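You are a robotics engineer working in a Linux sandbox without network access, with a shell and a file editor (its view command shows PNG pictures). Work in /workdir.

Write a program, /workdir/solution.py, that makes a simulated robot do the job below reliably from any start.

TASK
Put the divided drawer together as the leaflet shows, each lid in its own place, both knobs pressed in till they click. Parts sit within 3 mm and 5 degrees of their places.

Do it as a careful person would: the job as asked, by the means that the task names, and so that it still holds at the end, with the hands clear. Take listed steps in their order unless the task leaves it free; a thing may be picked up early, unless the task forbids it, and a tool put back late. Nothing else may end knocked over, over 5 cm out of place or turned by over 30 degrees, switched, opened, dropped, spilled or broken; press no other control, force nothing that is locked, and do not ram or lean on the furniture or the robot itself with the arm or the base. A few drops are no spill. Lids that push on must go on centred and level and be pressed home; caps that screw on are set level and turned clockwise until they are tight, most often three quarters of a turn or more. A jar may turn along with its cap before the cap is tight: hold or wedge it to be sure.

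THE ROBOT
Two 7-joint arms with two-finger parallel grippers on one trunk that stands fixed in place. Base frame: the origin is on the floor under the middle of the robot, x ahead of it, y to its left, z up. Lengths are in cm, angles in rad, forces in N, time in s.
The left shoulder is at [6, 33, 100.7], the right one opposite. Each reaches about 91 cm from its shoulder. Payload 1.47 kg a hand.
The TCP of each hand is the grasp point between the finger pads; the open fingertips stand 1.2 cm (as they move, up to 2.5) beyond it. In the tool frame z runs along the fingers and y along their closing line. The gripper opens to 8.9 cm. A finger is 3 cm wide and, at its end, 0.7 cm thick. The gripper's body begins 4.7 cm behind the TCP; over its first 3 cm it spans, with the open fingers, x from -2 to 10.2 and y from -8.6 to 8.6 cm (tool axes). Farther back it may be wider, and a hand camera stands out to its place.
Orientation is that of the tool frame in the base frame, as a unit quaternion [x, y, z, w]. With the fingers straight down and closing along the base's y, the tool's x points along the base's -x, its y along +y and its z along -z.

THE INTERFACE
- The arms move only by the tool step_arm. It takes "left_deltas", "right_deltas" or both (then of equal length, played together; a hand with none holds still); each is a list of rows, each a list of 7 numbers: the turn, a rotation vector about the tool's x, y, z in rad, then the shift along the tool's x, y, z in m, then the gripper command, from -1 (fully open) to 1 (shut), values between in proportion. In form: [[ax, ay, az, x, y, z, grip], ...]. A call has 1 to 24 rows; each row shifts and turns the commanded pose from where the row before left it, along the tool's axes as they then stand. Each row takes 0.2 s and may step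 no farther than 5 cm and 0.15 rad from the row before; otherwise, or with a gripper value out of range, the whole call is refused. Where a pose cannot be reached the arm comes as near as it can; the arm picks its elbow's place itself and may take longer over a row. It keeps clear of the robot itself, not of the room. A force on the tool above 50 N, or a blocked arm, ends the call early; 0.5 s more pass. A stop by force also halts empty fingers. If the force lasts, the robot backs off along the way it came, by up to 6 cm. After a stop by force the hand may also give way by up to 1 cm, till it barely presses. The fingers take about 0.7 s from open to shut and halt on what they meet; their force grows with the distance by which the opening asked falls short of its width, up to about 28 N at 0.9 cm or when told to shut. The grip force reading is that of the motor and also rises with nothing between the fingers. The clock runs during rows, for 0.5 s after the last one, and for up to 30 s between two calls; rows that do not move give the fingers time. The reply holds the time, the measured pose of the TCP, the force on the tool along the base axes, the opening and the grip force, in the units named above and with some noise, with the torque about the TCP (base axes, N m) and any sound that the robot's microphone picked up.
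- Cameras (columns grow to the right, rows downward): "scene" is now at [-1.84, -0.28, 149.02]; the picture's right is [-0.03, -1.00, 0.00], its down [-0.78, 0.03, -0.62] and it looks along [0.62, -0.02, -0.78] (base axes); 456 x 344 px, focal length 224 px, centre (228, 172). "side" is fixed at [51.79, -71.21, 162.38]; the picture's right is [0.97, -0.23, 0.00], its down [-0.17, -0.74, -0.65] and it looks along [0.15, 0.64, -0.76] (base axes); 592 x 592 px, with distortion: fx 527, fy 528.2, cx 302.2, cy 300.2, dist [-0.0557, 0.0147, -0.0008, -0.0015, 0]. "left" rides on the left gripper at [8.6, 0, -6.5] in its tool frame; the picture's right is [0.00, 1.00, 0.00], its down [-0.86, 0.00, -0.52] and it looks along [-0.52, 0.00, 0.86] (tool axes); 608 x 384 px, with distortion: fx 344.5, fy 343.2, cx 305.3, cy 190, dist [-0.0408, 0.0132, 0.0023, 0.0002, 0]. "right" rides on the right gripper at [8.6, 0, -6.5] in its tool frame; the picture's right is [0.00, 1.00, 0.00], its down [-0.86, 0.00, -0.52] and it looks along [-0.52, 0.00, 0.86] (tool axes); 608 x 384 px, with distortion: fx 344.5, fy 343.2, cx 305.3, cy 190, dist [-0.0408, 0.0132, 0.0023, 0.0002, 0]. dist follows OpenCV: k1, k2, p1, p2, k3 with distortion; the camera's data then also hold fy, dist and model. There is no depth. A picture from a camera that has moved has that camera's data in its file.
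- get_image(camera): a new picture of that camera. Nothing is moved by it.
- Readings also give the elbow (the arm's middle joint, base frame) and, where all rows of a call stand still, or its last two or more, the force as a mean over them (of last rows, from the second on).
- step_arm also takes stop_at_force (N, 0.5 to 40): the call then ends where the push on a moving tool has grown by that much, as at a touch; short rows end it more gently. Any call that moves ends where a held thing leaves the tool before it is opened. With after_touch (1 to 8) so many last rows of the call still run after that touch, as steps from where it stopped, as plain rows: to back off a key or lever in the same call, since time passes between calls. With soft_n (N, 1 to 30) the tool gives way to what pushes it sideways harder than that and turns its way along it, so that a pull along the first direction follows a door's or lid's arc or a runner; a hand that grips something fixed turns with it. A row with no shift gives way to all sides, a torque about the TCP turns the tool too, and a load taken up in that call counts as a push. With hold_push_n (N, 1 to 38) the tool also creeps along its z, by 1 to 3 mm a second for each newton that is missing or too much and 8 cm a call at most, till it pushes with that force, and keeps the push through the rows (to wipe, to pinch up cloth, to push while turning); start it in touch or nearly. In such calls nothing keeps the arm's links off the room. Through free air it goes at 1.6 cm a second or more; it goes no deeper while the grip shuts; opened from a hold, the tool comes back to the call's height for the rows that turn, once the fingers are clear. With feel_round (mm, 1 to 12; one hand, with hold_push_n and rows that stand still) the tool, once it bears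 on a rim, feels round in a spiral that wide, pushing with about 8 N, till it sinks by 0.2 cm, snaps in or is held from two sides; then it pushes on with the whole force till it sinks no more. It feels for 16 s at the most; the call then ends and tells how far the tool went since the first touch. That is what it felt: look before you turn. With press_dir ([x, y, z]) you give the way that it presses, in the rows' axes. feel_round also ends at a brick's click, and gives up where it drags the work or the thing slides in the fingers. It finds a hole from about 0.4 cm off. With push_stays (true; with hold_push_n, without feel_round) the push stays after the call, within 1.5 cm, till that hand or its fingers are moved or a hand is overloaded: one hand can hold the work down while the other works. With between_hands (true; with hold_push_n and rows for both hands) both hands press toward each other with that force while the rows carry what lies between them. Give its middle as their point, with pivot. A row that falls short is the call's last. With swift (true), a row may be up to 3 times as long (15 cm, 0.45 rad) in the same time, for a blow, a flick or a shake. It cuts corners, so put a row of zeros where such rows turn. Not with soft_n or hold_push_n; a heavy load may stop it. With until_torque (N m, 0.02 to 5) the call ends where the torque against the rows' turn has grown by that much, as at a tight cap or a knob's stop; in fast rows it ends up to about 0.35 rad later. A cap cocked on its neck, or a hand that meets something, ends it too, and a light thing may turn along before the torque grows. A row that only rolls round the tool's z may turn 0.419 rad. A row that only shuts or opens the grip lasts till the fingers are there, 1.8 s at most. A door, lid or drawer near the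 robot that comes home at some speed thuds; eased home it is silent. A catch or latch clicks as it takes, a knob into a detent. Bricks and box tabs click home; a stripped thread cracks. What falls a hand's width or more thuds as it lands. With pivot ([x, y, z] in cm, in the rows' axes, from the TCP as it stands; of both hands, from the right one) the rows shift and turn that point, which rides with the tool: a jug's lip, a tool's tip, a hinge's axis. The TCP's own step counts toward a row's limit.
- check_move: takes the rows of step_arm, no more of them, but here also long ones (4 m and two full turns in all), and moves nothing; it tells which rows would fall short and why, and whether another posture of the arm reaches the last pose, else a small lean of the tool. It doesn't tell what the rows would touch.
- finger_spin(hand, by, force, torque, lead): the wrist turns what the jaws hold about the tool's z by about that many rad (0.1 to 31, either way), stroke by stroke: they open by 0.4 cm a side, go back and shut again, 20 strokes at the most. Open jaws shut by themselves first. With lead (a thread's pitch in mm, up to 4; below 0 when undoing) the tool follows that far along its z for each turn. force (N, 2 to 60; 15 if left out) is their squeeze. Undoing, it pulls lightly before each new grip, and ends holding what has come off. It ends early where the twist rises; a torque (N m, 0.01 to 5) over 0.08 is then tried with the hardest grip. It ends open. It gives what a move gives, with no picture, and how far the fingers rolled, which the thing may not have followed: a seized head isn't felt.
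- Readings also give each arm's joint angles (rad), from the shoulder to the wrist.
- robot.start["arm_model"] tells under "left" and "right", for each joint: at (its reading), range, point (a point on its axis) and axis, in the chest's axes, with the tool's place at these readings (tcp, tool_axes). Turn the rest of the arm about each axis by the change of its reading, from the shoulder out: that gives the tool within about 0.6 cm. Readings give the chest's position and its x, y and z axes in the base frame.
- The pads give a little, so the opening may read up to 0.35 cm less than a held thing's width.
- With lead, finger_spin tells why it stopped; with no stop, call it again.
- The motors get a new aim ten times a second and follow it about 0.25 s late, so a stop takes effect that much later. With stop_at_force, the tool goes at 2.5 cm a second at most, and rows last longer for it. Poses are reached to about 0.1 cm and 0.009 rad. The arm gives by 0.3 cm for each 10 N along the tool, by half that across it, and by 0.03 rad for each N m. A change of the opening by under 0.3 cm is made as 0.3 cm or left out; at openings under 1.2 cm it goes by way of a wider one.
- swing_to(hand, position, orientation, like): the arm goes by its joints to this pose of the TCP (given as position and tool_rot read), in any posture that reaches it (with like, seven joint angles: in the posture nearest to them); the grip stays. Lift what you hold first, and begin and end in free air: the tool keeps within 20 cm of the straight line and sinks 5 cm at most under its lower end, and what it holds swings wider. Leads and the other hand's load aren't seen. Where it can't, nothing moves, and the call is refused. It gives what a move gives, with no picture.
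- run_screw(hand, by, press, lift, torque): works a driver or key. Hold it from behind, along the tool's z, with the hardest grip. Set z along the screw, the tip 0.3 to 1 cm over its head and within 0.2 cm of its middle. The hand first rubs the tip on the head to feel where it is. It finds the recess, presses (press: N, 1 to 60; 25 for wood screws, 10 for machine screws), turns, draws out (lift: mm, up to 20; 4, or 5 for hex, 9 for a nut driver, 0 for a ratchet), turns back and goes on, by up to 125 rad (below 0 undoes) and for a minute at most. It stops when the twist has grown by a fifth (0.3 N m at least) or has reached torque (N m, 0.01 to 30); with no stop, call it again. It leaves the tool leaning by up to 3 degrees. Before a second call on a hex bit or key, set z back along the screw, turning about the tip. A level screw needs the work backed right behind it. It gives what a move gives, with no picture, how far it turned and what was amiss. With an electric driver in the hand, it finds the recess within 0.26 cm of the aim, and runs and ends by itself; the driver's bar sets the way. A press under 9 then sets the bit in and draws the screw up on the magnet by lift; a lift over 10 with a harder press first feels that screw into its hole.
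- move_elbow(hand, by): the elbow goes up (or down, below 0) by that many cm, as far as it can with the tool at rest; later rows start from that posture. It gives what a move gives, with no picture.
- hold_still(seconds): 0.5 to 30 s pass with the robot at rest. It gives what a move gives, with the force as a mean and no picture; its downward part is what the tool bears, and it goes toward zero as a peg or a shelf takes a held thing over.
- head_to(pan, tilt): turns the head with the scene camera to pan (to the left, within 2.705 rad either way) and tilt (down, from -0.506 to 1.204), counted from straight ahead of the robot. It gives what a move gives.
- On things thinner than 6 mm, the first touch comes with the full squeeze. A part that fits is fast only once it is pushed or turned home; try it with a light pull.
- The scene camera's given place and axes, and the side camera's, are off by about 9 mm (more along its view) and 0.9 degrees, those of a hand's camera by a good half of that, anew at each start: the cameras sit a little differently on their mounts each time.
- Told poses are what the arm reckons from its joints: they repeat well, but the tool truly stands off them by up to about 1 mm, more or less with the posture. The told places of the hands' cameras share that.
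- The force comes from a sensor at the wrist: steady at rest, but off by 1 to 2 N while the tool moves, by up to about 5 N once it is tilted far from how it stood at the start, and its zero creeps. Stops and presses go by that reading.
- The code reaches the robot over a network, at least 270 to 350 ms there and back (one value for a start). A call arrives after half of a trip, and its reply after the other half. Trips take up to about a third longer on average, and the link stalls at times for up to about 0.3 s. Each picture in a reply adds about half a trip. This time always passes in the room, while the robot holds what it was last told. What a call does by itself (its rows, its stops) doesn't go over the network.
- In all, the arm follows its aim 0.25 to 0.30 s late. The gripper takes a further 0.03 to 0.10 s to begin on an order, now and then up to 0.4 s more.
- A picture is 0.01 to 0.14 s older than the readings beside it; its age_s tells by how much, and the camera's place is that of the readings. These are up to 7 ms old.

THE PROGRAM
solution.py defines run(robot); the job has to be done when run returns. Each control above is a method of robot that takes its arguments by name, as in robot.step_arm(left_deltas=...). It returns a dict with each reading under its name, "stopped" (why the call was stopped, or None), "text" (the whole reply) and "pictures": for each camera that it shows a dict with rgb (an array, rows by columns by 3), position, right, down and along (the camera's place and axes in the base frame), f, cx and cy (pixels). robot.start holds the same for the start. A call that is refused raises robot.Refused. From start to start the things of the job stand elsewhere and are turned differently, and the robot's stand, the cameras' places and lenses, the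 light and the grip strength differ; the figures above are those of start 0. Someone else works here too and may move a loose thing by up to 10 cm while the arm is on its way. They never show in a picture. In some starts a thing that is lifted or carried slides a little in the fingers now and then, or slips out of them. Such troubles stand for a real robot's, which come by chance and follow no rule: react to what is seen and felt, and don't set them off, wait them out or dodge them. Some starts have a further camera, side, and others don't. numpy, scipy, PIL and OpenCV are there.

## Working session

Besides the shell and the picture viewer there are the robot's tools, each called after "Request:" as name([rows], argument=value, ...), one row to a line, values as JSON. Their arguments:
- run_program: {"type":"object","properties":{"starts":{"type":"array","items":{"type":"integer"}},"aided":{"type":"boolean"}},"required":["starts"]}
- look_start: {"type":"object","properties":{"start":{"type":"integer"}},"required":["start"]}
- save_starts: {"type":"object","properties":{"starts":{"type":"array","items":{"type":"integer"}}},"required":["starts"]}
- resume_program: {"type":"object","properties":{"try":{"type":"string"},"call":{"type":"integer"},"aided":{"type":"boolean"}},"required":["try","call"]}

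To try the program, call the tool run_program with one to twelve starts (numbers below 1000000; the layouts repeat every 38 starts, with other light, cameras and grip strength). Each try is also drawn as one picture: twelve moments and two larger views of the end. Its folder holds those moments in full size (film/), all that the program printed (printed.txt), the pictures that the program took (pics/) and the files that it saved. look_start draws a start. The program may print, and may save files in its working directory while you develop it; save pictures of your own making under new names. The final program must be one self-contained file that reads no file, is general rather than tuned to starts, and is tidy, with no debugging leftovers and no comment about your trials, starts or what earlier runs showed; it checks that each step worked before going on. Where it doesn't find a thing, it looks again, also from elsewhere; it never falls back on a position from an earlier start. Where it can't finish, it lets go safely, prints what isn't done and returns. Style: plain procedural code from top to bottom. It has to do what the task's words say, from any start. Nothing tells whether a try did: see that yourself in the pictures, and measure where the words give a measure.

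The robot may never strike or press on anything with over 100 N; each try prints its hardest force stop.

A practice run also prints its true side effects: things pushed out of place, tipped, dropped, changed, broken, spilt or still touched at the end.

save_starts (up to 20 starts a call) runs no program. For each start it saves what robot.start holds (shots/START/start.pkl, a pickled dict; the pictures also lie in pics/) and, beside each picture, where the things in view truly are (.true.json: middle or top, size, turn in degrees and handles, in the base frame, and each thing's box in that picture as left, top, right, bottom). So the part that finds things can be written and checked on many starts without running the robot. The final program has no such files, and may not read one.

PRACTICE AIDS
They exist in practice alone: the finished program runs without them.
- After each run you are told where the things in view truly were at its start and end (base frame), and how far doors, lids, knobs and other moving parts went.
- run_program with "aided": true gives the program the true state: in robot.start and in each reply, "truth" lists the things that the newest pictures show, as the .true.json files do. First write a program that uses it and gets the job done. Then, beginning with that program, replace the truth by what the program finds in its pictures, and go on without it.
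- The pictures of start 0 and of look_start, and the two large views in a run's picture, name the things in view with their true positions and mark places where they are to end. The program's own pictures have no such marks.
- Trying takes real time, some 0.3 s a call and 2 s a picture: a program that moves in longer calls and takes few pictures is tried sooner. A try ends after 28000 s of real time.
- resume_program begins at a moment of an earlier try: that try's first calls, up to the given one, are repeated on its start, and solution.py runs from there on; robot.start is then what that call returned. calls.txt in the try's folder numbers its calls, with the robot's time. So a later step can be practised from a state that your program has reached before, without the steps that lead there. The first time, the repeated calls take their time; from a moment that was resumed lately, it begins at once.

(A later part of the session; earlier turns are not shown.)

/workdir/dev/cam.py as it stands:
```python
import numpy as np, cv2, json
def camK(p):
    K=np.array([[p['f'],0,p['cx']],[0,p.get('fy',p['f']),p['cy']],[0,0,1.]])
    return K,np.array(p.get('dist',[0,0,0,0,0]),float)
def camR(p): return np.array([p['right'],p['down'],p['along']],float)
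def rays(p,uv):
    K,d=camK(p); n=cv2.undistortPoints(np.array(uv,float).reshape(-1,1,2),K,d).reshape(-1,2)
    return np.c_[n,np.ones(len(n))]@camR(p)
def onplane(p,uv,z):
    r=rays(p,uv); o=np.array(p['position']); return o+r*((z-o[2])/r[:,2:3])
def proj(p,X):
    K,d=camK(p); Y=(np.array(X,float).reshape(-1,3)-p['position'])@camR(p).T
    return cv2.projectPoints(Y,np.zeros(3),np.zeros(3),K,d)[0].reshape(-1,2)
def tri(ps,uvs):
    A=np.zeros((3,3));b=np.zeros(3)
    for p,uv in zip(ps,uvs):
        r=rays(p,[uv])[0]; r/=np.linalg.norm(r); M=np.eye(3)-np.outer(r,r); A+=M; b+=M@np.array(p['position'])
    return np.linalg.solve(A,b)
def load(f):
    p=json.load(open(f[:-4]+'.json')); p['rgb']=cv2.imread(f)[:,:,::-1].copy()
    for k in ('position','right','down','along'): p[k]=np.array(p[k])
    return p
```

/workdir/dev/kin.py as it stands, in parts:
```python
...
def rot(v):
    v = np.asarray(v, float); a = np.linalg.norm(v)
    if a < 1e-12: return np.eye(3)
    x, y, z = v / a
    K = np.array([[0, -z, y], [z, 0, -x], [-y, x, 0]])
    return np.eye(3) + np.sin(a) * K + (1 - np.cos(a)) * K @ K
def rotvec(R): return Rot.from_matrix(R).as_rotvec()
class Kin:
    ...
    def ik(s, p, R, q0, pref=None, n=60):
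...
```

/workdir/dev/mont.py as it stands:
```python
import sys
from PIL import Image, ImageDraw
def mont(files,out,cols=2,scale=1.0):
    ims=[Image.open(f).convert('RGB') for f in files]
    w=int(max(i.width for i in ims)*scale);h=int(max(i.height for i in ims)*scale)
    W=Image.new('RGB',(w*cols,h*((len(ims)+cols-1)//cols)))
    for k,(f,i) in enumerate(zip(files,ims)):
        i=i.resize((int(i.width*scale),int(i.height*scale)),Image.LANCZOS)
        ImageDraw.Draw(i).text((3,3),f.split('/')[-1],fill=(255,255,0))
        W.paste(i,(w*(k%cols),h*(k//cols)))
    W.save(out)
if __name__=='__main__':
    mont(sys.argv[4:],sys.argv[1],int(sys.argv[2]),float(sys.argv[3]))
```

```bash
cd /workdir
cat > dev/base.py <<'E'
import numpy as np, cv2
from scipy.spatial.transform import Rotation as Rot
np.set_printoptions(precision=3, suppress=True, linewidth=170)
E
sed -n '3,$p' dev/kin.py >> dev/base.py
cat >> dev/base.py <<'E'
S = {}
def Rz(a): return rot([0, 0, np.radians(a)])
def Ry(a): return rot([0, np.radians(a), 0])
def Rx(a): return rot([np.radians(a), 0, 0])
F = np.diag([1., -1, -1])
def pose(h):
    r = S['r']
    return np.array(r[h+'_position'], float), Rot.from_quat(r[h+'_tool_rot']).as_matrix()
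def init(robot):
    S['robot'] = robot; S['r'] = robot.start
    for h in ('left', 'right'):
        S['kin', h] = Kin(robot.start, h); S['cmd', h] = pose(h); S['g', h] = -1
def rows_to(p0, R0, p1, R1, g, step=4.0, ang=0.12):
    rv = rotvec(R0.T @ R1)
    n = int(max(1, np.ceil(np.linalg.norm(p1-p0)/step), np.ceil(np.linalg.norm(rv)/ang)))
    rows = []; R = R0
    for i in range(n):
        d = R.T @ (p1-p0) / n / 100
        rows.append([*map(float, rv/n), *map(float, d), g])
        R = R @ rot(rv/n)
    return rows
def goto(h, p, R=None, step=4.0, **kw):
    p = np.array(p, float); p0, R0 = S['cmd', h]
    R = R0 if R is None else R
    rows = rows_to(p0, R0, p, R, S['g', h], step)
    for k in range(0, len(rows), 24):
        r = S['r'] = S['robot'].step_arm(**{h+'_deltas': rows[k:k+24]}, **kw)
        if r['stopped']: break
    p1, R1 = pose(h)
    S['cmd', h] = (p1, R1) if r['stopped'] or np.linalg.norm(p1-p) > 1 else (p, R)
    print(h, 'goto', p, 'err', p1-p, rotvec(R1@R.T), r['stopped'], r['time_s'], r[h+'_ft_force'], r[h+'_wrist_torque'], r[h+'_gripper_width'])
    return r
def grip(h, w):
    S['g', h] = float(np.clip(1 - w/4.43, -1, 1))
    r = S['r'] = S['robot'].step_arm(**{h+'_deltas': [[0]*6+[S['g', h]]]*2})
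    print(h, 'grip', w, r[h+'_gripper_width'], r[h+'_grasp_force'], r[h+'_ft_force'], r['stopped'])
def posture(h, p, R):
    k = S['kin', h]; q0 = np.array(S['r'][h+'_joint angles']); best = None
    for q5, q7, q6 in [(0, 0, 1), (0, 2, 1), (0, -2, 1), (1.5, 0, 1), (-1.5, 0, 1), (1.5, 2, 1), (-1.5, 2, 1), (1.5, -2, 1), (-1.5, -2, 1)]:
        q, e = k.ik(np.array(p, float), R, [0.5, 0.1, -0.3, 1.7, q5, q6, q7])
        c = 10*e + np.abs(q-q0).sum()*0.2 + abs(q[2]+0.3)
        if best is None or c < best[0]: best = c, q, e
    return best[1:]
def swing(h, p, R):
    q, e = posture(h, p, R)
    try:
        r = S['r'] = S['robot'].swing_to(hand=h, position=[float(x) for x in p], orientation=[float(x) for x in Rot.from_matrix(R).as_quat()], like=[float(x) for x in q])
    except S['robot'].Refused as ex:
        print(h, 'REFUSED', p, ex, e); return
    p1, R1 = pose(h)
    S['cmd', h] = (p1, R1) if r['stopped'] else (np.array(p, float), R)
    print(h, 'swing', np.array(p), 'err', p1-p, rotvec(R1@R.T), r['stopped'], r['time_s'], q, round(e, 2), r[h+'_joint angles'], r[h+'_gripper_width'])
    return r
def pic(h, tag=''):
    p = S['robot'].get_image(camera=h)['pictures'][h]
    if tag:
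        import pickle
        pickle.dump(dict(pic=p, poses={k: pose(k) for k in ('left', 'right')}, cmd={k: S['cmd', k] for k in ('left', 'right')}), open(tag+'.pkl', 'wb'))
    return p
CAM = np.array([8.6, 0, -6.5])
def frame(z, x):
    z = np.array(z, float); z /= np.linalg.norm(z); x = np.array(x, float); x -= z*(x@z); x /= np.linalg.norm(x)
    return np.c_[x, np.cross(z, x), z]
E
cat > dev/x3.py <<'E'
def show(h, name, Rg, pg, feats):
    """feats: (tag, point in start frame, outward normal in start frame)"""
    o = 'left' if h == 'right' else 'right'
    sg = 1 if h == 'left' else -1
    V = frame([0, sg, 0], [0, 0, 1])
    spot = np.array([48, -4*sg, 106.])
    for tag, P, n in feats:
        P = Rg.T @ (np.array(P) - pg); n = Rg.T @ np.array(n, float); n /= np.linalg.norm(n)
        if abs(n[2]) > 0.9: R = frame([0, -sg, 0], [0, 0, 1])
        else:
            a = frame(n, [0, 0, 1]); b = frame([0, -sg, 0], [0, 0, -1]); R = b @ a.T
        goto(o, spot - V @ [5.5, 0, 22], V)
        if swing(h, spot - R @ P + [0, 5*sg, 0], R) is None: continue
        goto(h, spot - R @ P, R)
        goto(o, spot - V @ [5.5, 0, 3.5], V)
        pic(o, name+'_'+tag)
    goto(o, spot - V @ [5.5, 0, 22], V)
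def run(robot):
    init(robot)
    swing('left', [45, 45, 100], F)
    # bottom edges from low down
    for tag, p, R in [('b1', [40, -9, 84], Rz(-90) @ Ry(-15) @ F), ('b2', [32, 0, 77.5], Rz(180) @ Ry(-25) @ F)]:
        swing('right', np.array(p) + [0, 0, 8], R); goto('right', p, R); pic('right', tag); goto('right', np.array(p) + [0, 0, 12], R)
    swing('right', [42, -26, 112], frame([0, 1, 0], [0, 0, 1]))
    jobs = [('side', 28.5, 47.7, 81.6, [('in_tail', [40, 28, 77], [0, -1, 0]), ('in_rear', [55, 28, 77], [0, -1, 0]), ('end_tail', [38.6, 28.5, 77], [-1, 0, 0]), ('end_rear', [56.8, 28.5, 77], [1, 0, 0]), ('under_tail', [40, 28.5, 74.6], [0, 0, -1]), ('under_rear', [55, 28.5, 74.6], [0, 0, -1])]),
            ('back', 42, 47, 80.6, [('in', [36, 41.5, 77], [0, -1, 0]), ('end', [33.8, 42, 77], [-1, 0, 0]), ('under', [35, 42, 74.6], [0, 0, -1])]),
            ('front', 47, 47, 81.6, [('in', [36, 47.9, 77], [0, 1, 0]), ('out', [42, 46.1, 77], [0, -1, 0]), ('under', [35, 47, 74.6], [0, 0, -1])]),
            ('long', 33, 47, 78.6, [('in', [37, 32.7, 76.6], [0, -1, 0]), ('end', [34, 33, 76.6], [-1, 0, 0]), ('under', [35, 33, 74.6], [0, 0, -1])])]
    for name, y, x, top, feats in jobs:
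        pg = np.array([x, y, top - 0.9])
        grip('left', 3.6)
        swing('left', pg + [0, 0, 14], F); goto('left', pg, F, stop_at_force=10)
        grip('left', 0); pic('left', name+'_grasp')
        goto('left', pg + [0, 0, 3], F, step=0.5)
        goto('left', pg + [0, 0, 22], F); pic('left', name+'_held')
        show('left', name, F, pg, feats)
        swing('left', pg + [0, 0, 22], F); goto('left', pg + [0, 0, 3], F); goto('left', pg, F, step=0.5, stop_at_force=10)
        grip('left', 3.6); goto('left', pg + [0, 0, 14], F)
    swing('right', [45, -25, 100], F)
    swing('left', [42, 26, 112], frame([0, -1, 0], [0, 0, 1]))
    jobs = [('short', [50, -21, 77.7], F, [('in', [45, -20.7, 76.3], [0, 1, 0]), ('end', [42.1, -21, 76.3], [-1, 0, 0]), ('under', [44, -21, 74.6], [0, 0, -1])]),
            ('lid', [56.1, -8.4, 76.6], Rz(-30) @ F, [('side', np.array([56.1, -8.4, 74.8]) + Rz(-30) @ [-2.5, 0, 0], Rz(-30) @ [-1, 0, 0]), ('under', [56.1, -8.4, 74], [0, 0, -1])]),
            ('knob', [32, -7.9, 77.2], F, [('under', [33, -7.9, 75.5], [0, 0, -1]), ('end', [35, -7.9, 76.9], [1, 0, 0])])]
    for name, pg, Rg, feats in jobs:
        pg = np.array(pg, float)
        grip('right', 3.6)
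        swing('right', pg + [0, 0, 14], Rg); goto('right', pg, Rg, stop_at_force=10)
        grip('right', 0); pic('right', name+'_grasp')
        d = np.array([-2.5, 0, 0]) if name == 'knob' else np.array([0, 0, 3])
        goto('right', pg + d, Rg, step=0.5)
        goto('right', pg + d + [0, 0, 22], Rg); pic('right', name+'_held')
        show('right', name, Rg, pg, feats)
        swing('right', pg + d + [0, 0, 22], Rg); goto('right', pg + d, Rg); goto('right', pg, Rg, step=0.5, stop_at_force=10)
        grip('right', 3.6); goto('right', pg + [0, 0, 14], Rg)
E
cat dev/base.py dev/x3.py > solution.py
```

```text
(no output)
```

Request:
run_program(starts=[20])

```text
start 20: the program ran to its end; ended at 404 s after 205 calls; force stops 0; side effects: none; picture: runs/006_start20/film.png
truly, at the start (base frame, cm): drawer bottom middle [41.6, 9.8, 74.5], turned 96.0 degrees; left drawer side middle [47.7, 28.5, 78.1], turned -90.0 degrees; right drawer side middle [50.7, -16.5, 78.1], turned -90.0 degrees; drawer back middle [47.0, 42.0, 77.6], turned 0.0 degrees; oak drawer front middle [47.0, 47.0, 78.1], turned 0.0 degrees; long divider middle [47.0, 37.5, 76.6], turned 0.0 degrees; long divider middle [47.0, 33.0, 76.6], turned 0.0 degrees; short divider middle [50.0, -21.0, 76.6], turned 0.0 degrees; short divider middle [50.0, -25.5, 76.6], turned 0.0 degrees; short divider middle [50.0, -30.0, 76.6], turned 0.0 degrees; short divider middle [50.0, -34.5, 76.6], turned 0.0 degrees; walnut lid middle [35.8, -38.1, 75.3], turned 59.0 degrees; maple lid middle [58.4, -44.8, 75.3], turned -165.0 degrees; cherry lid middle [56.1, -8.4, 75.3], turned 150.0 degrees; walnut knob middle [33.1, -7.9, 76.9], turned -90.0 degrees; walnut knob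 middle [33.1, -13.1, 76.9], turned -90.0 degrees
truly, at the end (base frame, cm): drawer bottom middle [41.6, 9.8, 74.5], turned 96.0 degrees; left drawer side middle [47.7, 28.5, 78.1], turned -90.0 degrees; right drawer side middle [50.7, -16.5, 78.1], turned -90.0 degrees; drawer back middle [47.0, 42.0, 77.6], turned 0.0 degrees; oak drawer front middle [47.0, 47.0, 78.1], turned 0.0 degrees; long divider middle [47.0, 37.5, 76.6], turned 0.0 degrees; long divider middle [47.0, 33.0, 76.6], turned 0.0 degrees; short divider middle [50.0, -21.0, 76.6], turned 0.0 degrees; short divider middle [50.0, -25.5, 76.6], turned 0.0 degrees; short divider middle [50.0, -30.0, 76.6], turned 0.0 degrees; short divider middle [50.0, -34.5, 76.6], turned 0.0 degrees; walnut lid middle [35.8, -38.1, 75.3], turned 59.0 degrees; maple lid middle [58.4, -44.8, 75.3], turned -165.0 degrees; cherry lid middle [56.3, -8.4, 75.3], turned 150.0 degrees; walnut knob middle [33.2, -7.9, 76.9], turned -89.0 degrees; walnut knob middle [33.1, -13.1, 76.9], turned -90.0 degrees
line, as far along as the tool got 362.4 [-0.6, 0.4, 1.7] [-0.09, -0.11, 0.01] 1.29
right grip 3.6 3.63 0.0 [-0.1, 0.3, 0.7] None
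right goto [56.1 -8.4 90.6] err [-0.11 -0.01  0.05] [ 0.003 -0.005  0.006] None 365.6 [0.2, 0.3, 0.9] [-0.04, 0.0, 0.0] 3.63
right grip 3.6 3.63 0.0 [0.0, 0.2, 0.8] None
right swing [32.  -7.9 91.2] err [-0.04 -0.02 -0.01] [0.002 0.    0.   ] None 369.3 [ 1.079 -0.308 -0.301  2.509 -0.112  0.931  0.858] 0.0 [1.025, -0.305, -0.248, 2.512, -0.093, 0.927, 0.843] 3.63
right goto [32.  -7.9 77.2] err [ 0.   -0.03 -0.04] [ 0.     0.    -0.002] None 375.7 [0.1, 0.4, 0.4] [-0.05, 0.0, 0.01] 3.63
right grip 0 2.61 27.8 [-0.1, 0.4, 0.8] None
right goto [29.5 -7.9 77.2] err [ 0.   -0.03 -0.03] [ 0.002  0.    -0.002] None 379.6 [0.0, 0.2, 0.5] [-0.03, -0.02, 0.01] 2.61
right goto [29.5 -7.9 99.2] err [-0.02 -0.06 -0.07] [ 0.002  0.    -0.004] None 381.7 [-0.3, 0.5, 0.7] [-0.07, -0.07, 0.01] 2.61
left goto [ 48.   26.  100.5] err [ 0.01  0.05 -0.02] [ 0.002 -0.004  0.002] None 383.3 [-0.2, 0.1, -0.2] [-0.04, 0.05, 0.03] 3.59
right REFUSED [ 48.   -2.7 105. ] it found no way there; nothing moved 6.596276640224714e-14
left goto [ 48.   26.  100.5] err [ 0.01  0.05 -0.02] [ 0.002 -0.002 -0.   ] None 384.8 [-0.3, 0.1, -0.2] [-0.04, 0.05, 0.03] 3.59
right swing [ 48.   -4.  106.3] err [-0.05  0.   -0.02] [ 0.001 -0.004 -0.003] None 388.2 [ 0.883  0.113 -0.299  1.636  0.034  1.398 -0.991] 0.0 [0.916, 0.106, -0.332, 1.646, 0.033, 1.389, -0.988] 2.61
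right goto [ 48.    1.  106.3] err [ 0.   -0.04  0.02] [ 0.    -0.003 -0.003] None 389.4 [0.2, 0.4, 0.5] [-0.06, 0.0, 0.0] 2.61
left goto [ 48.    7.5 100.5] err [ 0.04  0.03 -0.05] [ 0.    -0.002 -0.002] None 391.4 [-0.3, 0.6, -0.3] [-0.06, 0.05, 0.04] 3.59
left goto [ 48.   26.  100.5] err [-0.03  0.05 -0.03] [ 0.002 -0.002 -0.   ] None 393.7 [-0.5, 0.1, 0.4] [0.04, 0.05, 0.07] 3.59
right swing [29.5 -7.9 99.2] err [-0.01 -0.03  0.01] [ 0.    -0.002  0.   ] None 397.0 [ 1.163 -0.468 -0.297  2.394 -0.142  1.201  0.948] 0.0 [1.105, -0.464, -0.246, 2.398, -0.119, 1.197, 0.929] 2.61
right goto [29.5 -7.9 77.2] err [0.01 0.   0.01] [ 0.    -0.002  0.   ] None 399.2 [-0.2, 0.4, 1.0] [-0.05, -0.06, 0.01] 2.61
right goto [32.  -7.9 77.2] err [ 0.03  0.   -0.03] [ 0.    -0.002  0.   ] None 401.1 [-0.7, -0.1, 1.1] [-0.04, -0.08, 0.0] 2.61
right grip 3.6 3.63 0.0 [-0.4, 0.1, 0.8] None
right goto [32.  -7.9 91.2] err [-0.04 -0.06 -0.05] [ 0.002 -0.004  0.   ] None 404.3 [-0.3, 0.6, 0.5] [-0.09, -0.07, 0.01] 3.63
```

```bash
cd /workdir; ls runs/006_start20; grep -E "REFUSED|grip 0|force|short" runs/006_start20/printed.txt | cut -c1-200; grep -A3 "grip 0" runs/006_start20/printed.txt | grep goto | cut -c1-200 | head -8
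```

```text
b1.pkl
b2.pkl
back_end.pkl
back_grasp.pkl
back_held.pkl
back_in.pkl
calls.txt
film
film.png
front_grasp.pkl
front_held.pkl
front_in.pkl
front_out.pkl
front_under.pkl
knob_end.pkl
knob_grasp.pkl
knob_held.pkl
lid_grasp.pkl
lid_held.pkl
lid_side.pkl
long_end.pkl
long_grasp.pkl
long_held.pkl
long_in.pkl
pics
printed.txt
short_end.pkl
short_grasp.pkl
short_held.pkl
short_in.pkl
side_end_rear.pkl
side_end_tail.pkl
side_grasp.pkl
side_held.pkl
side_in_rear.pkl
side_in_tail.pkl
side_under_rear.pkl
side_under_tail.pkl
solution.py
left grip 0 1.09 28.2 [0.2, 0.5, -0.1] None
left grip 0 1.09 27.9 [-0.1, 1.3, -0.1] None
left REFUSED [ 48.    6.1 118. ] it found no way there; nothing moved 3.4819706621766224e-14
left grip 0 1.79 28.1 [-0.7, -0.1, 0.6] None
left goto [47.  33.  77.7] err [0.02 0.19 0.83] [-0.002 -0.002 -0.002] stopped in row 4 (left hand): the force on the tool changed by as much as was asked; the commanded pose now lies on the row's lin
left grip 0 0.59 27.2 [-0.2, -0.8, 0.0] None
left REFUSED [ 48.    4.1 118. ] it found no way there; nothing moved 1.8906255386690014e-14
left goto [47.  33.  77.7] err [0.03 0.   0.85] [ 0.    -0.002  0.   ] stopped in row 6 (left hand): the force on the tool changed by as much as was asked; the commanded pose now lies on the row's lin
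right goto [ 50.  -21.   77.7] err [ 0.02 -0.06  1.  ] [0.002 0.002 0.002] stopped in row 4 (right hand): the force on the tool changed by as much as was asked; the commanded pose now lies on the row'
right grip 0 0.59 27.5 [-0.1, 0.1, 0.3] None
right REFUSED [ 48.   -4.1 112. ] it found no way there; nothing moved 6.856681728123427e-14
right goto [ 50.  -21.   77.7] err [ 0.09 -0.01  1.03] [ 0.002 -0.002  0.   ] stopped in row 6 (right hand): the force on the tool changed by as much as was asked; the commanded pose now lies on the r
right goto [56.1 -8.4 76.6] err [0.02 0.03 0.95] [-0.001 -0.002 -0.002] stopped in row 4 (right hand): the force on the tool changed by as much as was asked; the commanded pose now lies on the row's l
right grip 0 1.29 28.1 [-0.1, 0.6, 2.7] None
right REFUSED [ 48.   -3.6 106. ] it found no way there; nothing moved 8.374162457363514e-14
right goto [56.1 -8.4 76.6] err [ 0.07 -0.03  1.  ] [-0.002  0.001 -0.003] stopped in row 6 (right hand): the force on the tool changed by as much as was asked; the commanded pose now lies on the row'
right grip 0 2.61 27.8 [-0.1, 0.4, 0.8] None
right REFUSED [ 48.   -2.7 105. ] it found no way there; nothing moved 6.596276640224714e-14
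left goto [47.7 28.5 83.7] err [ 0.   -0.04  0.01] [-0.004  0.     0.002] None 42.2 [0.0, 0.0, -1.3] [-0.02, -0.01, 0.0] 1.09
left goto [ 47.7  28.5 102.7] err [ 0.   -0.04  0.01] [-0.004  0.     0.   ] None 44.1 [0.2, -0.3, -1.2] [0.02, 0.01, 0.0] 1.09
right goto [ 48.  -26.  100.5] err [ 0.07  0.03 -0.06] [0. 0. 0.] None 46.3 [-0.4, 0.7, 0.8] [-0.11, 0.01, -0.06] 8.89
left goto [47.  42.  82.7] err [-0.03 -0.06  0.01] [ 0.    -0.002 -0.002] None 127.5 [-0.5, 0.1, -1.3] [-0.01, -0.07, 0.01] 1.09
left goto [ 47.   42.  101.7] err [-0.04 -0.04 -0.09] [ 0.     0.    -0.002] None 129.4 [0.1, 0.0, -1.6] [0.01, 0.03, 0.01] 1.09
right goto [ 48.  -26.  100.5] err [ 0.01 -0.04  0.  ] [0. 0. 0.] None 131.0 [-0.4, -0.1, -0.3] [0.07, 0.0, -0.05] 8.89
left goto [47.  47.  83.7] err [ 0.01 -0.06  0.  ] [-0.002  0.    -0.002] None 176.2 [0.1, 0.2, -2.7] [-0.02, 0.02, 0.0] 1.79
left goto [ 47.   47.  102.7] err [-0.02 -0.05 -0.04] [-0.002  0.    -0.004] None 178.2 [-0.4, 0.3, -2.6] [-0.03, -0.03, 0.01] 1.79
```

```bash
cd /workdir; cat > dev/pk.py <<'E'
import sys,pickle
from PIL import Image, ImageDraw
out,cols,scale,d=sys.argv[1],int(sys.argv[2]),float(sys.argv[3]),sys.argv[4]
ims=[]
for a in sys.argv[5:]:
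    n,*c=a.split(':')
    i=Image.fromarray(pickle.load(open(f'{d}/{n}.pkl','rb'))['pic']['rgb'])
    if c: i=i.crop(tuple(map(int,c[0].split(','))))
    i=i.resize((int(i.width*scale),int(i.height*scale)),Image.BICUBIC); ImageDraw.Draw(i).text((3,3),a,fill=(255,255,0)); ims.append(i)
w=max(i.width for i in ims);h=max(i.height for i in ims)
W=Image.new('RGB',(w*cols,h*((len(ims)+cols-1)//cols)))
for k,i in enumerate(ims): W.paste(i,(w*(k%cols),h*(k//cols)))
W.save(out)
E
python3 dev/pk.py v/a.png 3 1 runs/006_start20 b1 b2 side_held side_in_tail side_in_rear side_end_tail side_end_rear side_under_tail side_under_rear back_in back_end back_held
```

```text
(no output)
```

View /workdir/v/a.png

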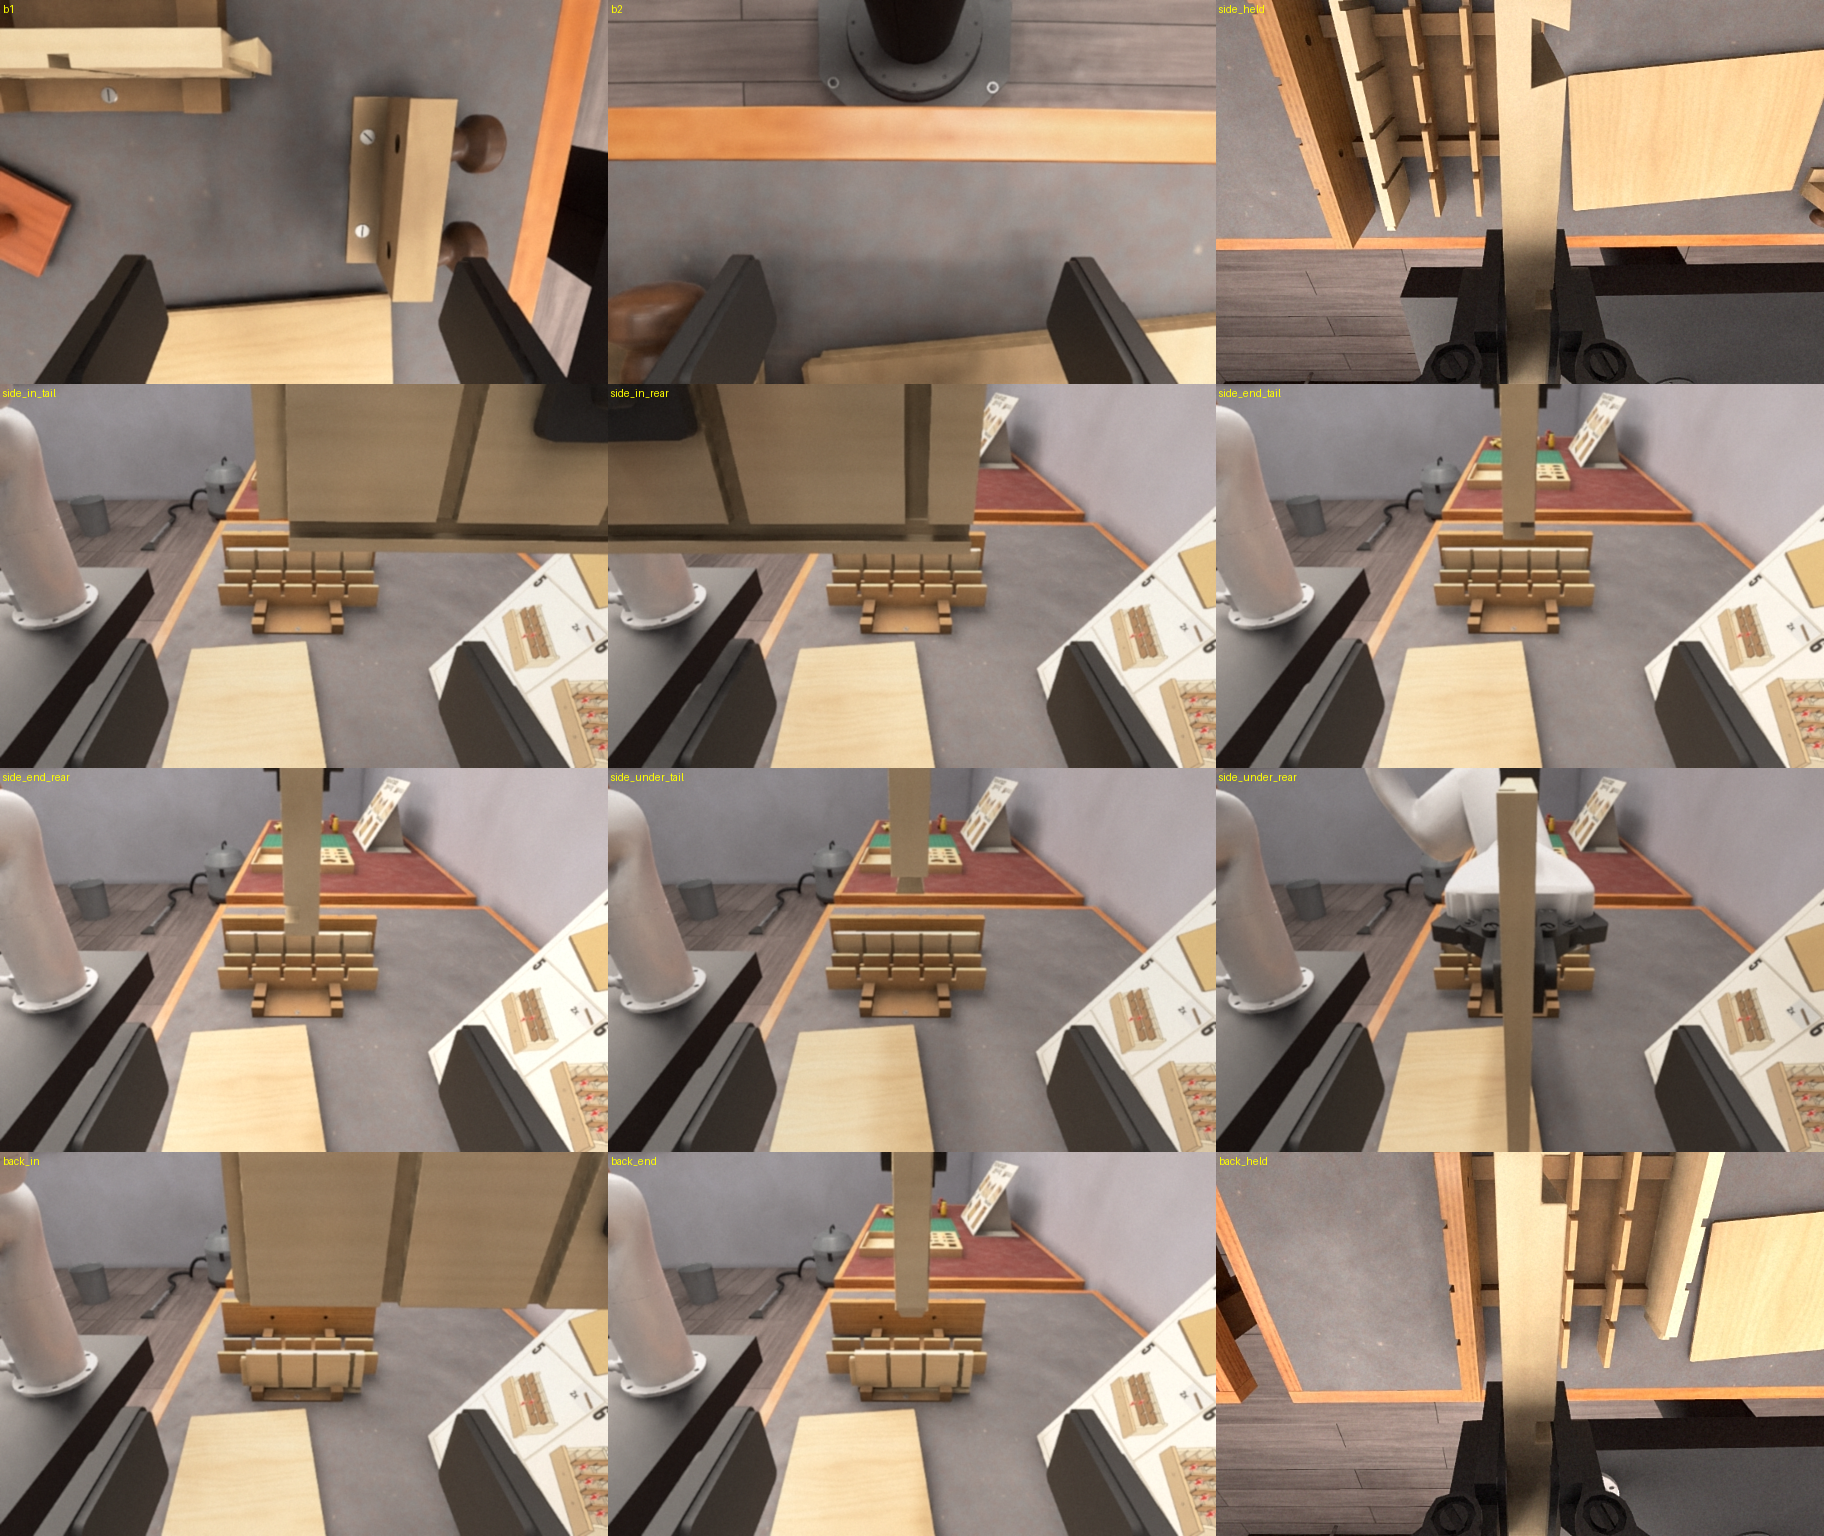

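```bash
cd /workdir; cat > dev/rect.py <<'E'
import sys,pickle; sys.path.insert(0,'/workdir/dev')
from cam import *
from PIL import Image, ImageDraw
def rect(p,O,A,B,a,b,s=120,grid=0.5,label=''):
    """picture of plane O+A*a+B*b, a to the right, b upward"""
    aa=np.arange(a[0],a[1],1/s); bb=np.arange(b[1],b[0],-1/s)
    X=np.array(O,float)+aa[None,:,None]*np.array(A,float)+bb[:,None,None]*np.array(B,float)
    Y=(X-p['position'])@camR(p).T; x=Y[...,0]/Y[...,2]; y=Y[...,1]/Y[...,2]; k=p['dist']; r=x*x+y*y; g=1+k[0]*r+k[1]*r*r
    u=(x*g+2*k[2]*x*y+k[3]*(r+2*x*x))*p['f']+p['cx']; v=(y*g+k[2]*(r+2*y*y)+2*k[3]*x*y)*p['fy']+p['cy']
    im=cv2.remap(p['rgb'],u.astype('f4'),v.astype('f4'),cv2.INTER_CUBIC)
    lo,hi=np.percentile(im,[1,99]); im=np.clip((im-lo)/(hi-lo)*255,0,255).astype('u1')
    I=Image.fromarray(im); D=ImageDraw.Draw(I)
    for t in np.arange(np.ceil(a[0]*10),a[1]*10)/10:
        big=abs(t/grid-round(t/grid))<1e-6; D.line([((t-a[0])*s,0),((t-a[0])*s,12 if big else 5)],fill=(0,255,255))
        if big: D.text(((t-a[0])*s+2,12),f'{t:.1f}',fill=(0,255,255))
    for t in np.arange(np.ceil(b[0]*10),b[1]*10)/10:
        big=abs(t/grid-round(t/grid))<1e-6; D.line([(0,(b[1]-t)*s),(12 if big else 5,(b[1]-t)*s)],fill=(0,255,255))
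        if big: D.text((14,(b[1]-t)*s-5),f'{t:.1f}',fill=(0,255,255))
    D.text((40,30),label,fill=(255,255,0))
    return I
def sheet(ims,cols,out):
    w=max(i.width for i in ims)+4;h=max(i.height for i in ims)+4
    W=Image.new('RGB',(w*cols,h*((len(ims)+cols-1)//cols)))
    for k,i in enumerate(ims): W.paste(i,(w*(k%cols),h*(k//cols)))
    W.save(out)
def L(d,n): return pickle.load(open(f'/workdir/runs/{d}/{n}.pkl','rb'))
E
python3 -c "
import sys; sys.path.insert(0,'dev')
from rect import *
ims=[]
for n,sg,b in [('side_in_tail',1,(-2.8,0.5)),('side_in_rear',1,(-2.8,0.5)),('side_end_tail',1,(-2.8,0.5)),('side_end_rear',1,(-2.8,0.5)),('side_under_tail',1,(-1.8,1.5)),('back_in',1,(-2.8,0.5)),('back_end',1,(-2.8,0.5)),('front_under',1,(-3.2,0.1)),('long_end',1,(-2.,1.3))]:
    p=L('006_start20',n)['pic']
    a=(-2.9,1.1) if n=='back_in' else (-2,2)
    ims.append(rect(p,[48,-4*sg,106],[sg,0,0],[0,0,1],a,b,label=n))
sheet(ims,3,'v/a.png')
"; python3 dev/pk.py v/b.png 3 1 runs/006_start20 front_in front_out front_under long_in short_in lid_side knob_end knob_held lid_held
```

```text
(no output)
```

View /workdir/v/a.png

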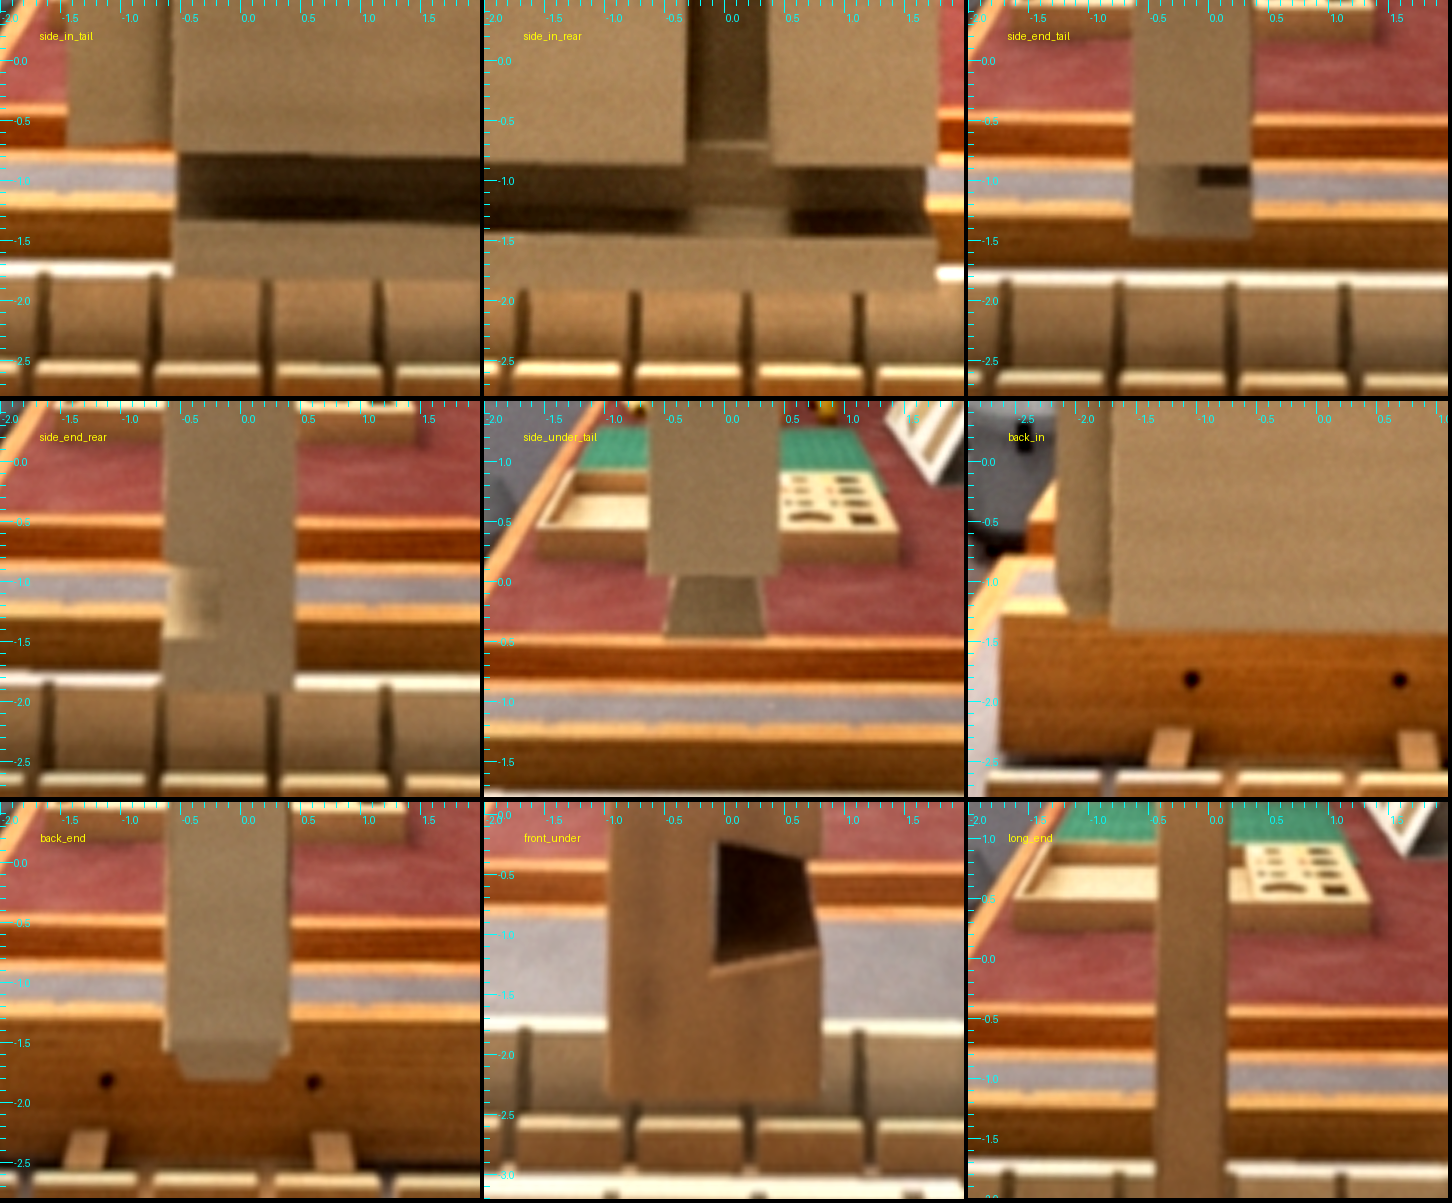

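View /workdir/v/b.png

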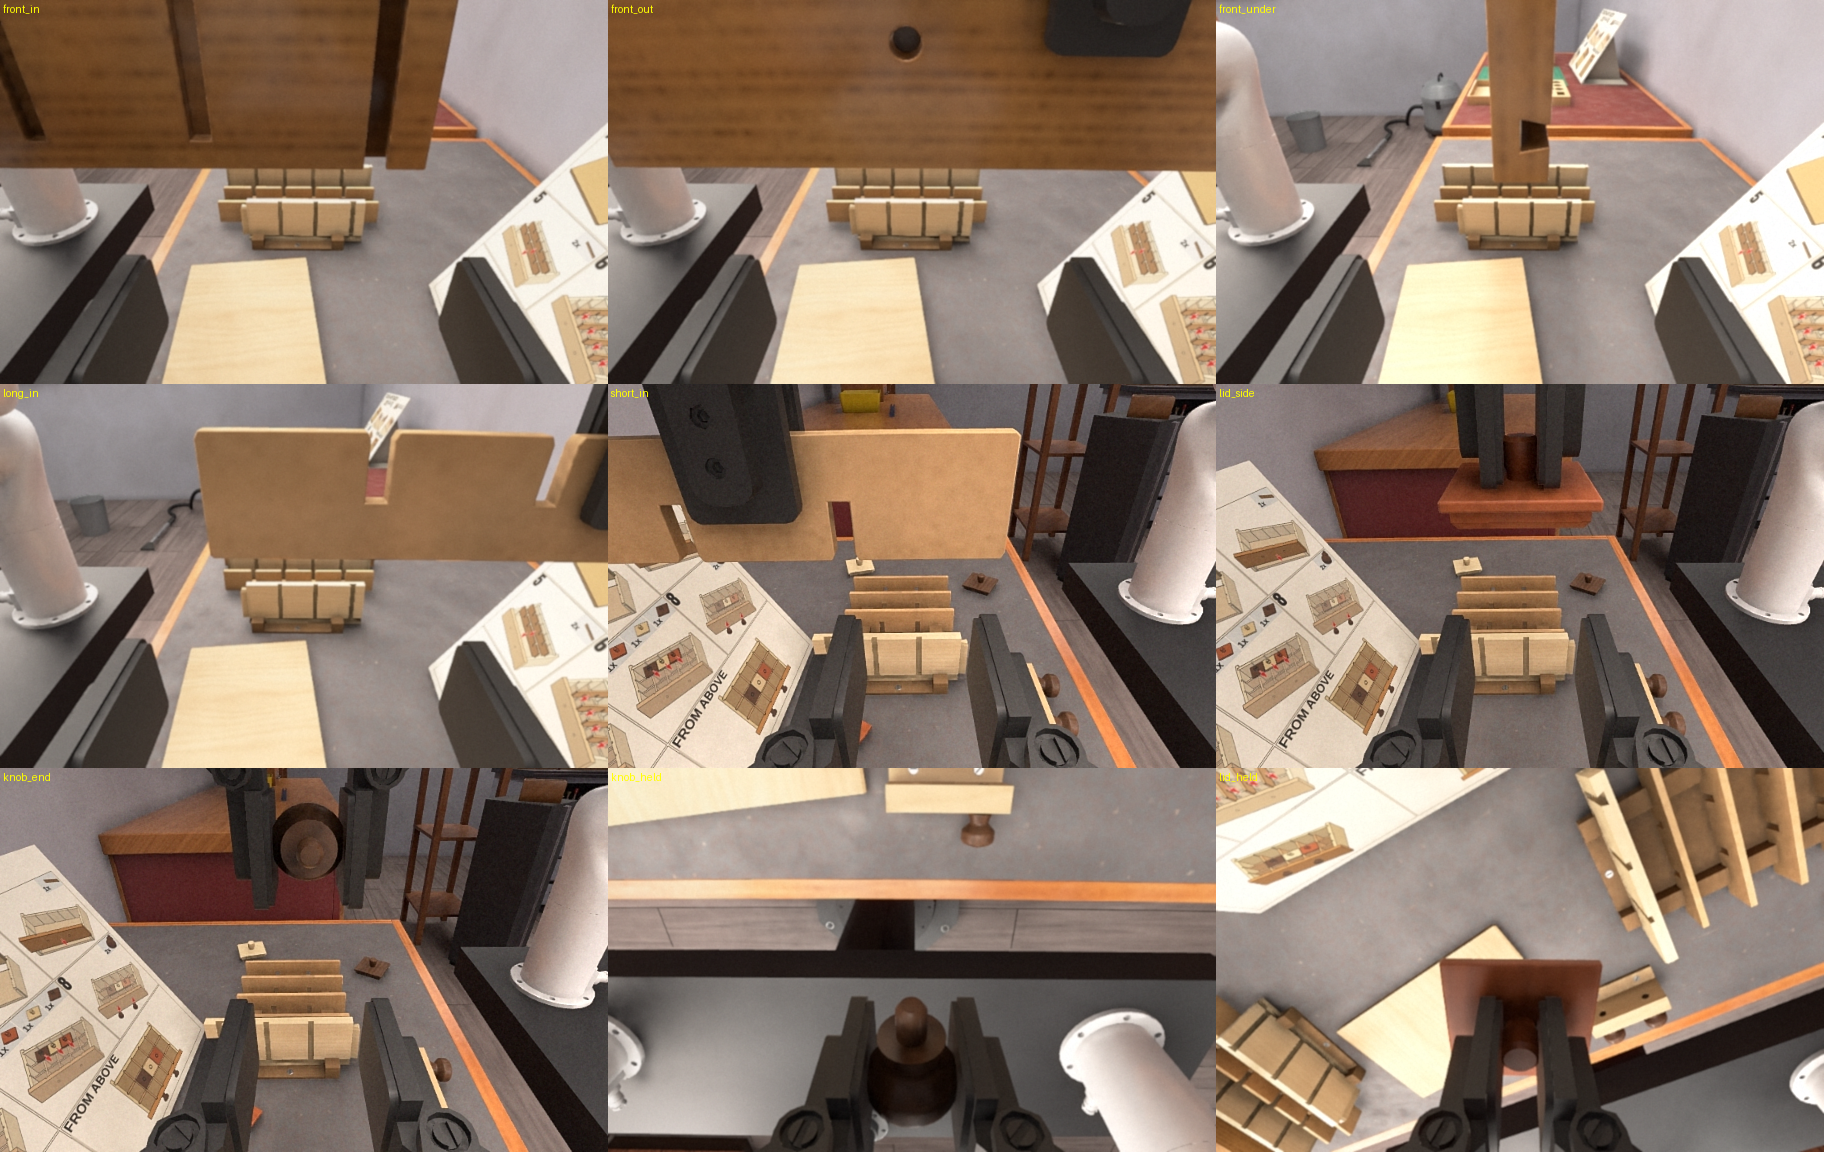

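```bash
cd /workdir
cat > dev/x4.py <<'E'
def look(h, t, yaw, elev, dist, tag):
    R = Rz(yaw) @ Ry(-(elev - 58.85)) @ F
    p = np.array(t) - (R @ np.array([-0.5176, 0, 0.8557])) * dist - R @ CAM
    if swing(h, p, R): pic(h, tag)
def run(robot):
    init(robot)
    swing('left', [45, 45, 100], F)
    V = frame([0, 1, 0], [0, 0, 1]) @ Ry(31.15)
    swing('right', np.array([48, -28, 110]) - V @ CAM, V)
    for yaw in (0, 90):
        swing('left', [48, 6, 103], Rz(yaw) @ F)
        for w in (8.9, 4.5, 2.5, 0):
            grip('left', w)
            if yaw or w in (0, 8.9): pic('right', f'grip{yaw}_{w}')
    grip('left', 8.9)
    swing('left', [45, 45, 100], F)
    for h, t in (('right', [50, -25, 77]), ('left', [47, 38, 77])):
        for i, (yaw, elev, dist) in enumerate([(0, 75, 32), (0, 95, 24), (70, 65, 26), (-70, 65, 26), (0, 60, 22), (120, 80, 22), (-120, 80, 22)]):
            look(h, t, yaw, elev, dist, f'cal_{h}{i}')
        swing(h, np.array(t) + [0, 0, 25], F)
    look('right', [38.7, -16.5, 80], 140, 45, 15, 'tailtop')
    look('right', [33, -10, 77], 180, 45, 15, 'holder1')
    look('right', [34, -10, 77], 90, 70, 16, 'holder2')
    look('right', [36, -38, 75], 150, 45, 15, 'lid1')
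    swing('right', [45, -25, 100], F)
    look('left', [32.5, 22, 74.5], 180, 50, 15, 'bot1')
    swing('left', [30, 22, 95], Rz(170) @ Ry(25) @ F)
    look('left', [48, 24, 74.5], 35, 45, 16, 'bot2')
    look('left', [42, 10, 74.5], 0, 85, 32, 'drag0')
    R = F
    swing('left', [41.6, 9.8, 85], R)
    goto('left', [41.6, 9.8, 75], R, stop_at_force=4)
    for n, (d, a) in enumerate([([4, 0, 0], 0), ([0, -3, 0], 0), ([0, 0, 0], 15)]):
        p, R = S['cmd', 'left']
        r = S['r'] = robot.step_arm(left_deltas=[[0]*6+[-1]]*3, hold_push_n=15); print(r['text'][:300])
        p, R = pose('left')
        rows = rows_to(p, R, p + d, Rz(a) @ R, -1, step=0.4, ang=0.03)
        for k in (0, 1):
            r = S['r'] = robot.step_arm(left_deltas=rows[k*len(rows)//2:(k+1)*len(rows)//2], hold_push_n=15); print(r['stopped'], r['left_position'], r['left_ft_force'], r['left_wrist_torque'])
        S['cmd', 'left'] = pose('left'); pic('left', f'drag{n+1}')
    p, R = pose('left'); goto('left', p + [0, 0, 10])
    look('left', [42, 10, 74.5], 0, 85, 32, 'drag9')
E
cat dev/base.py dev/x4.py > solution.py
```

```text
(no output)
```

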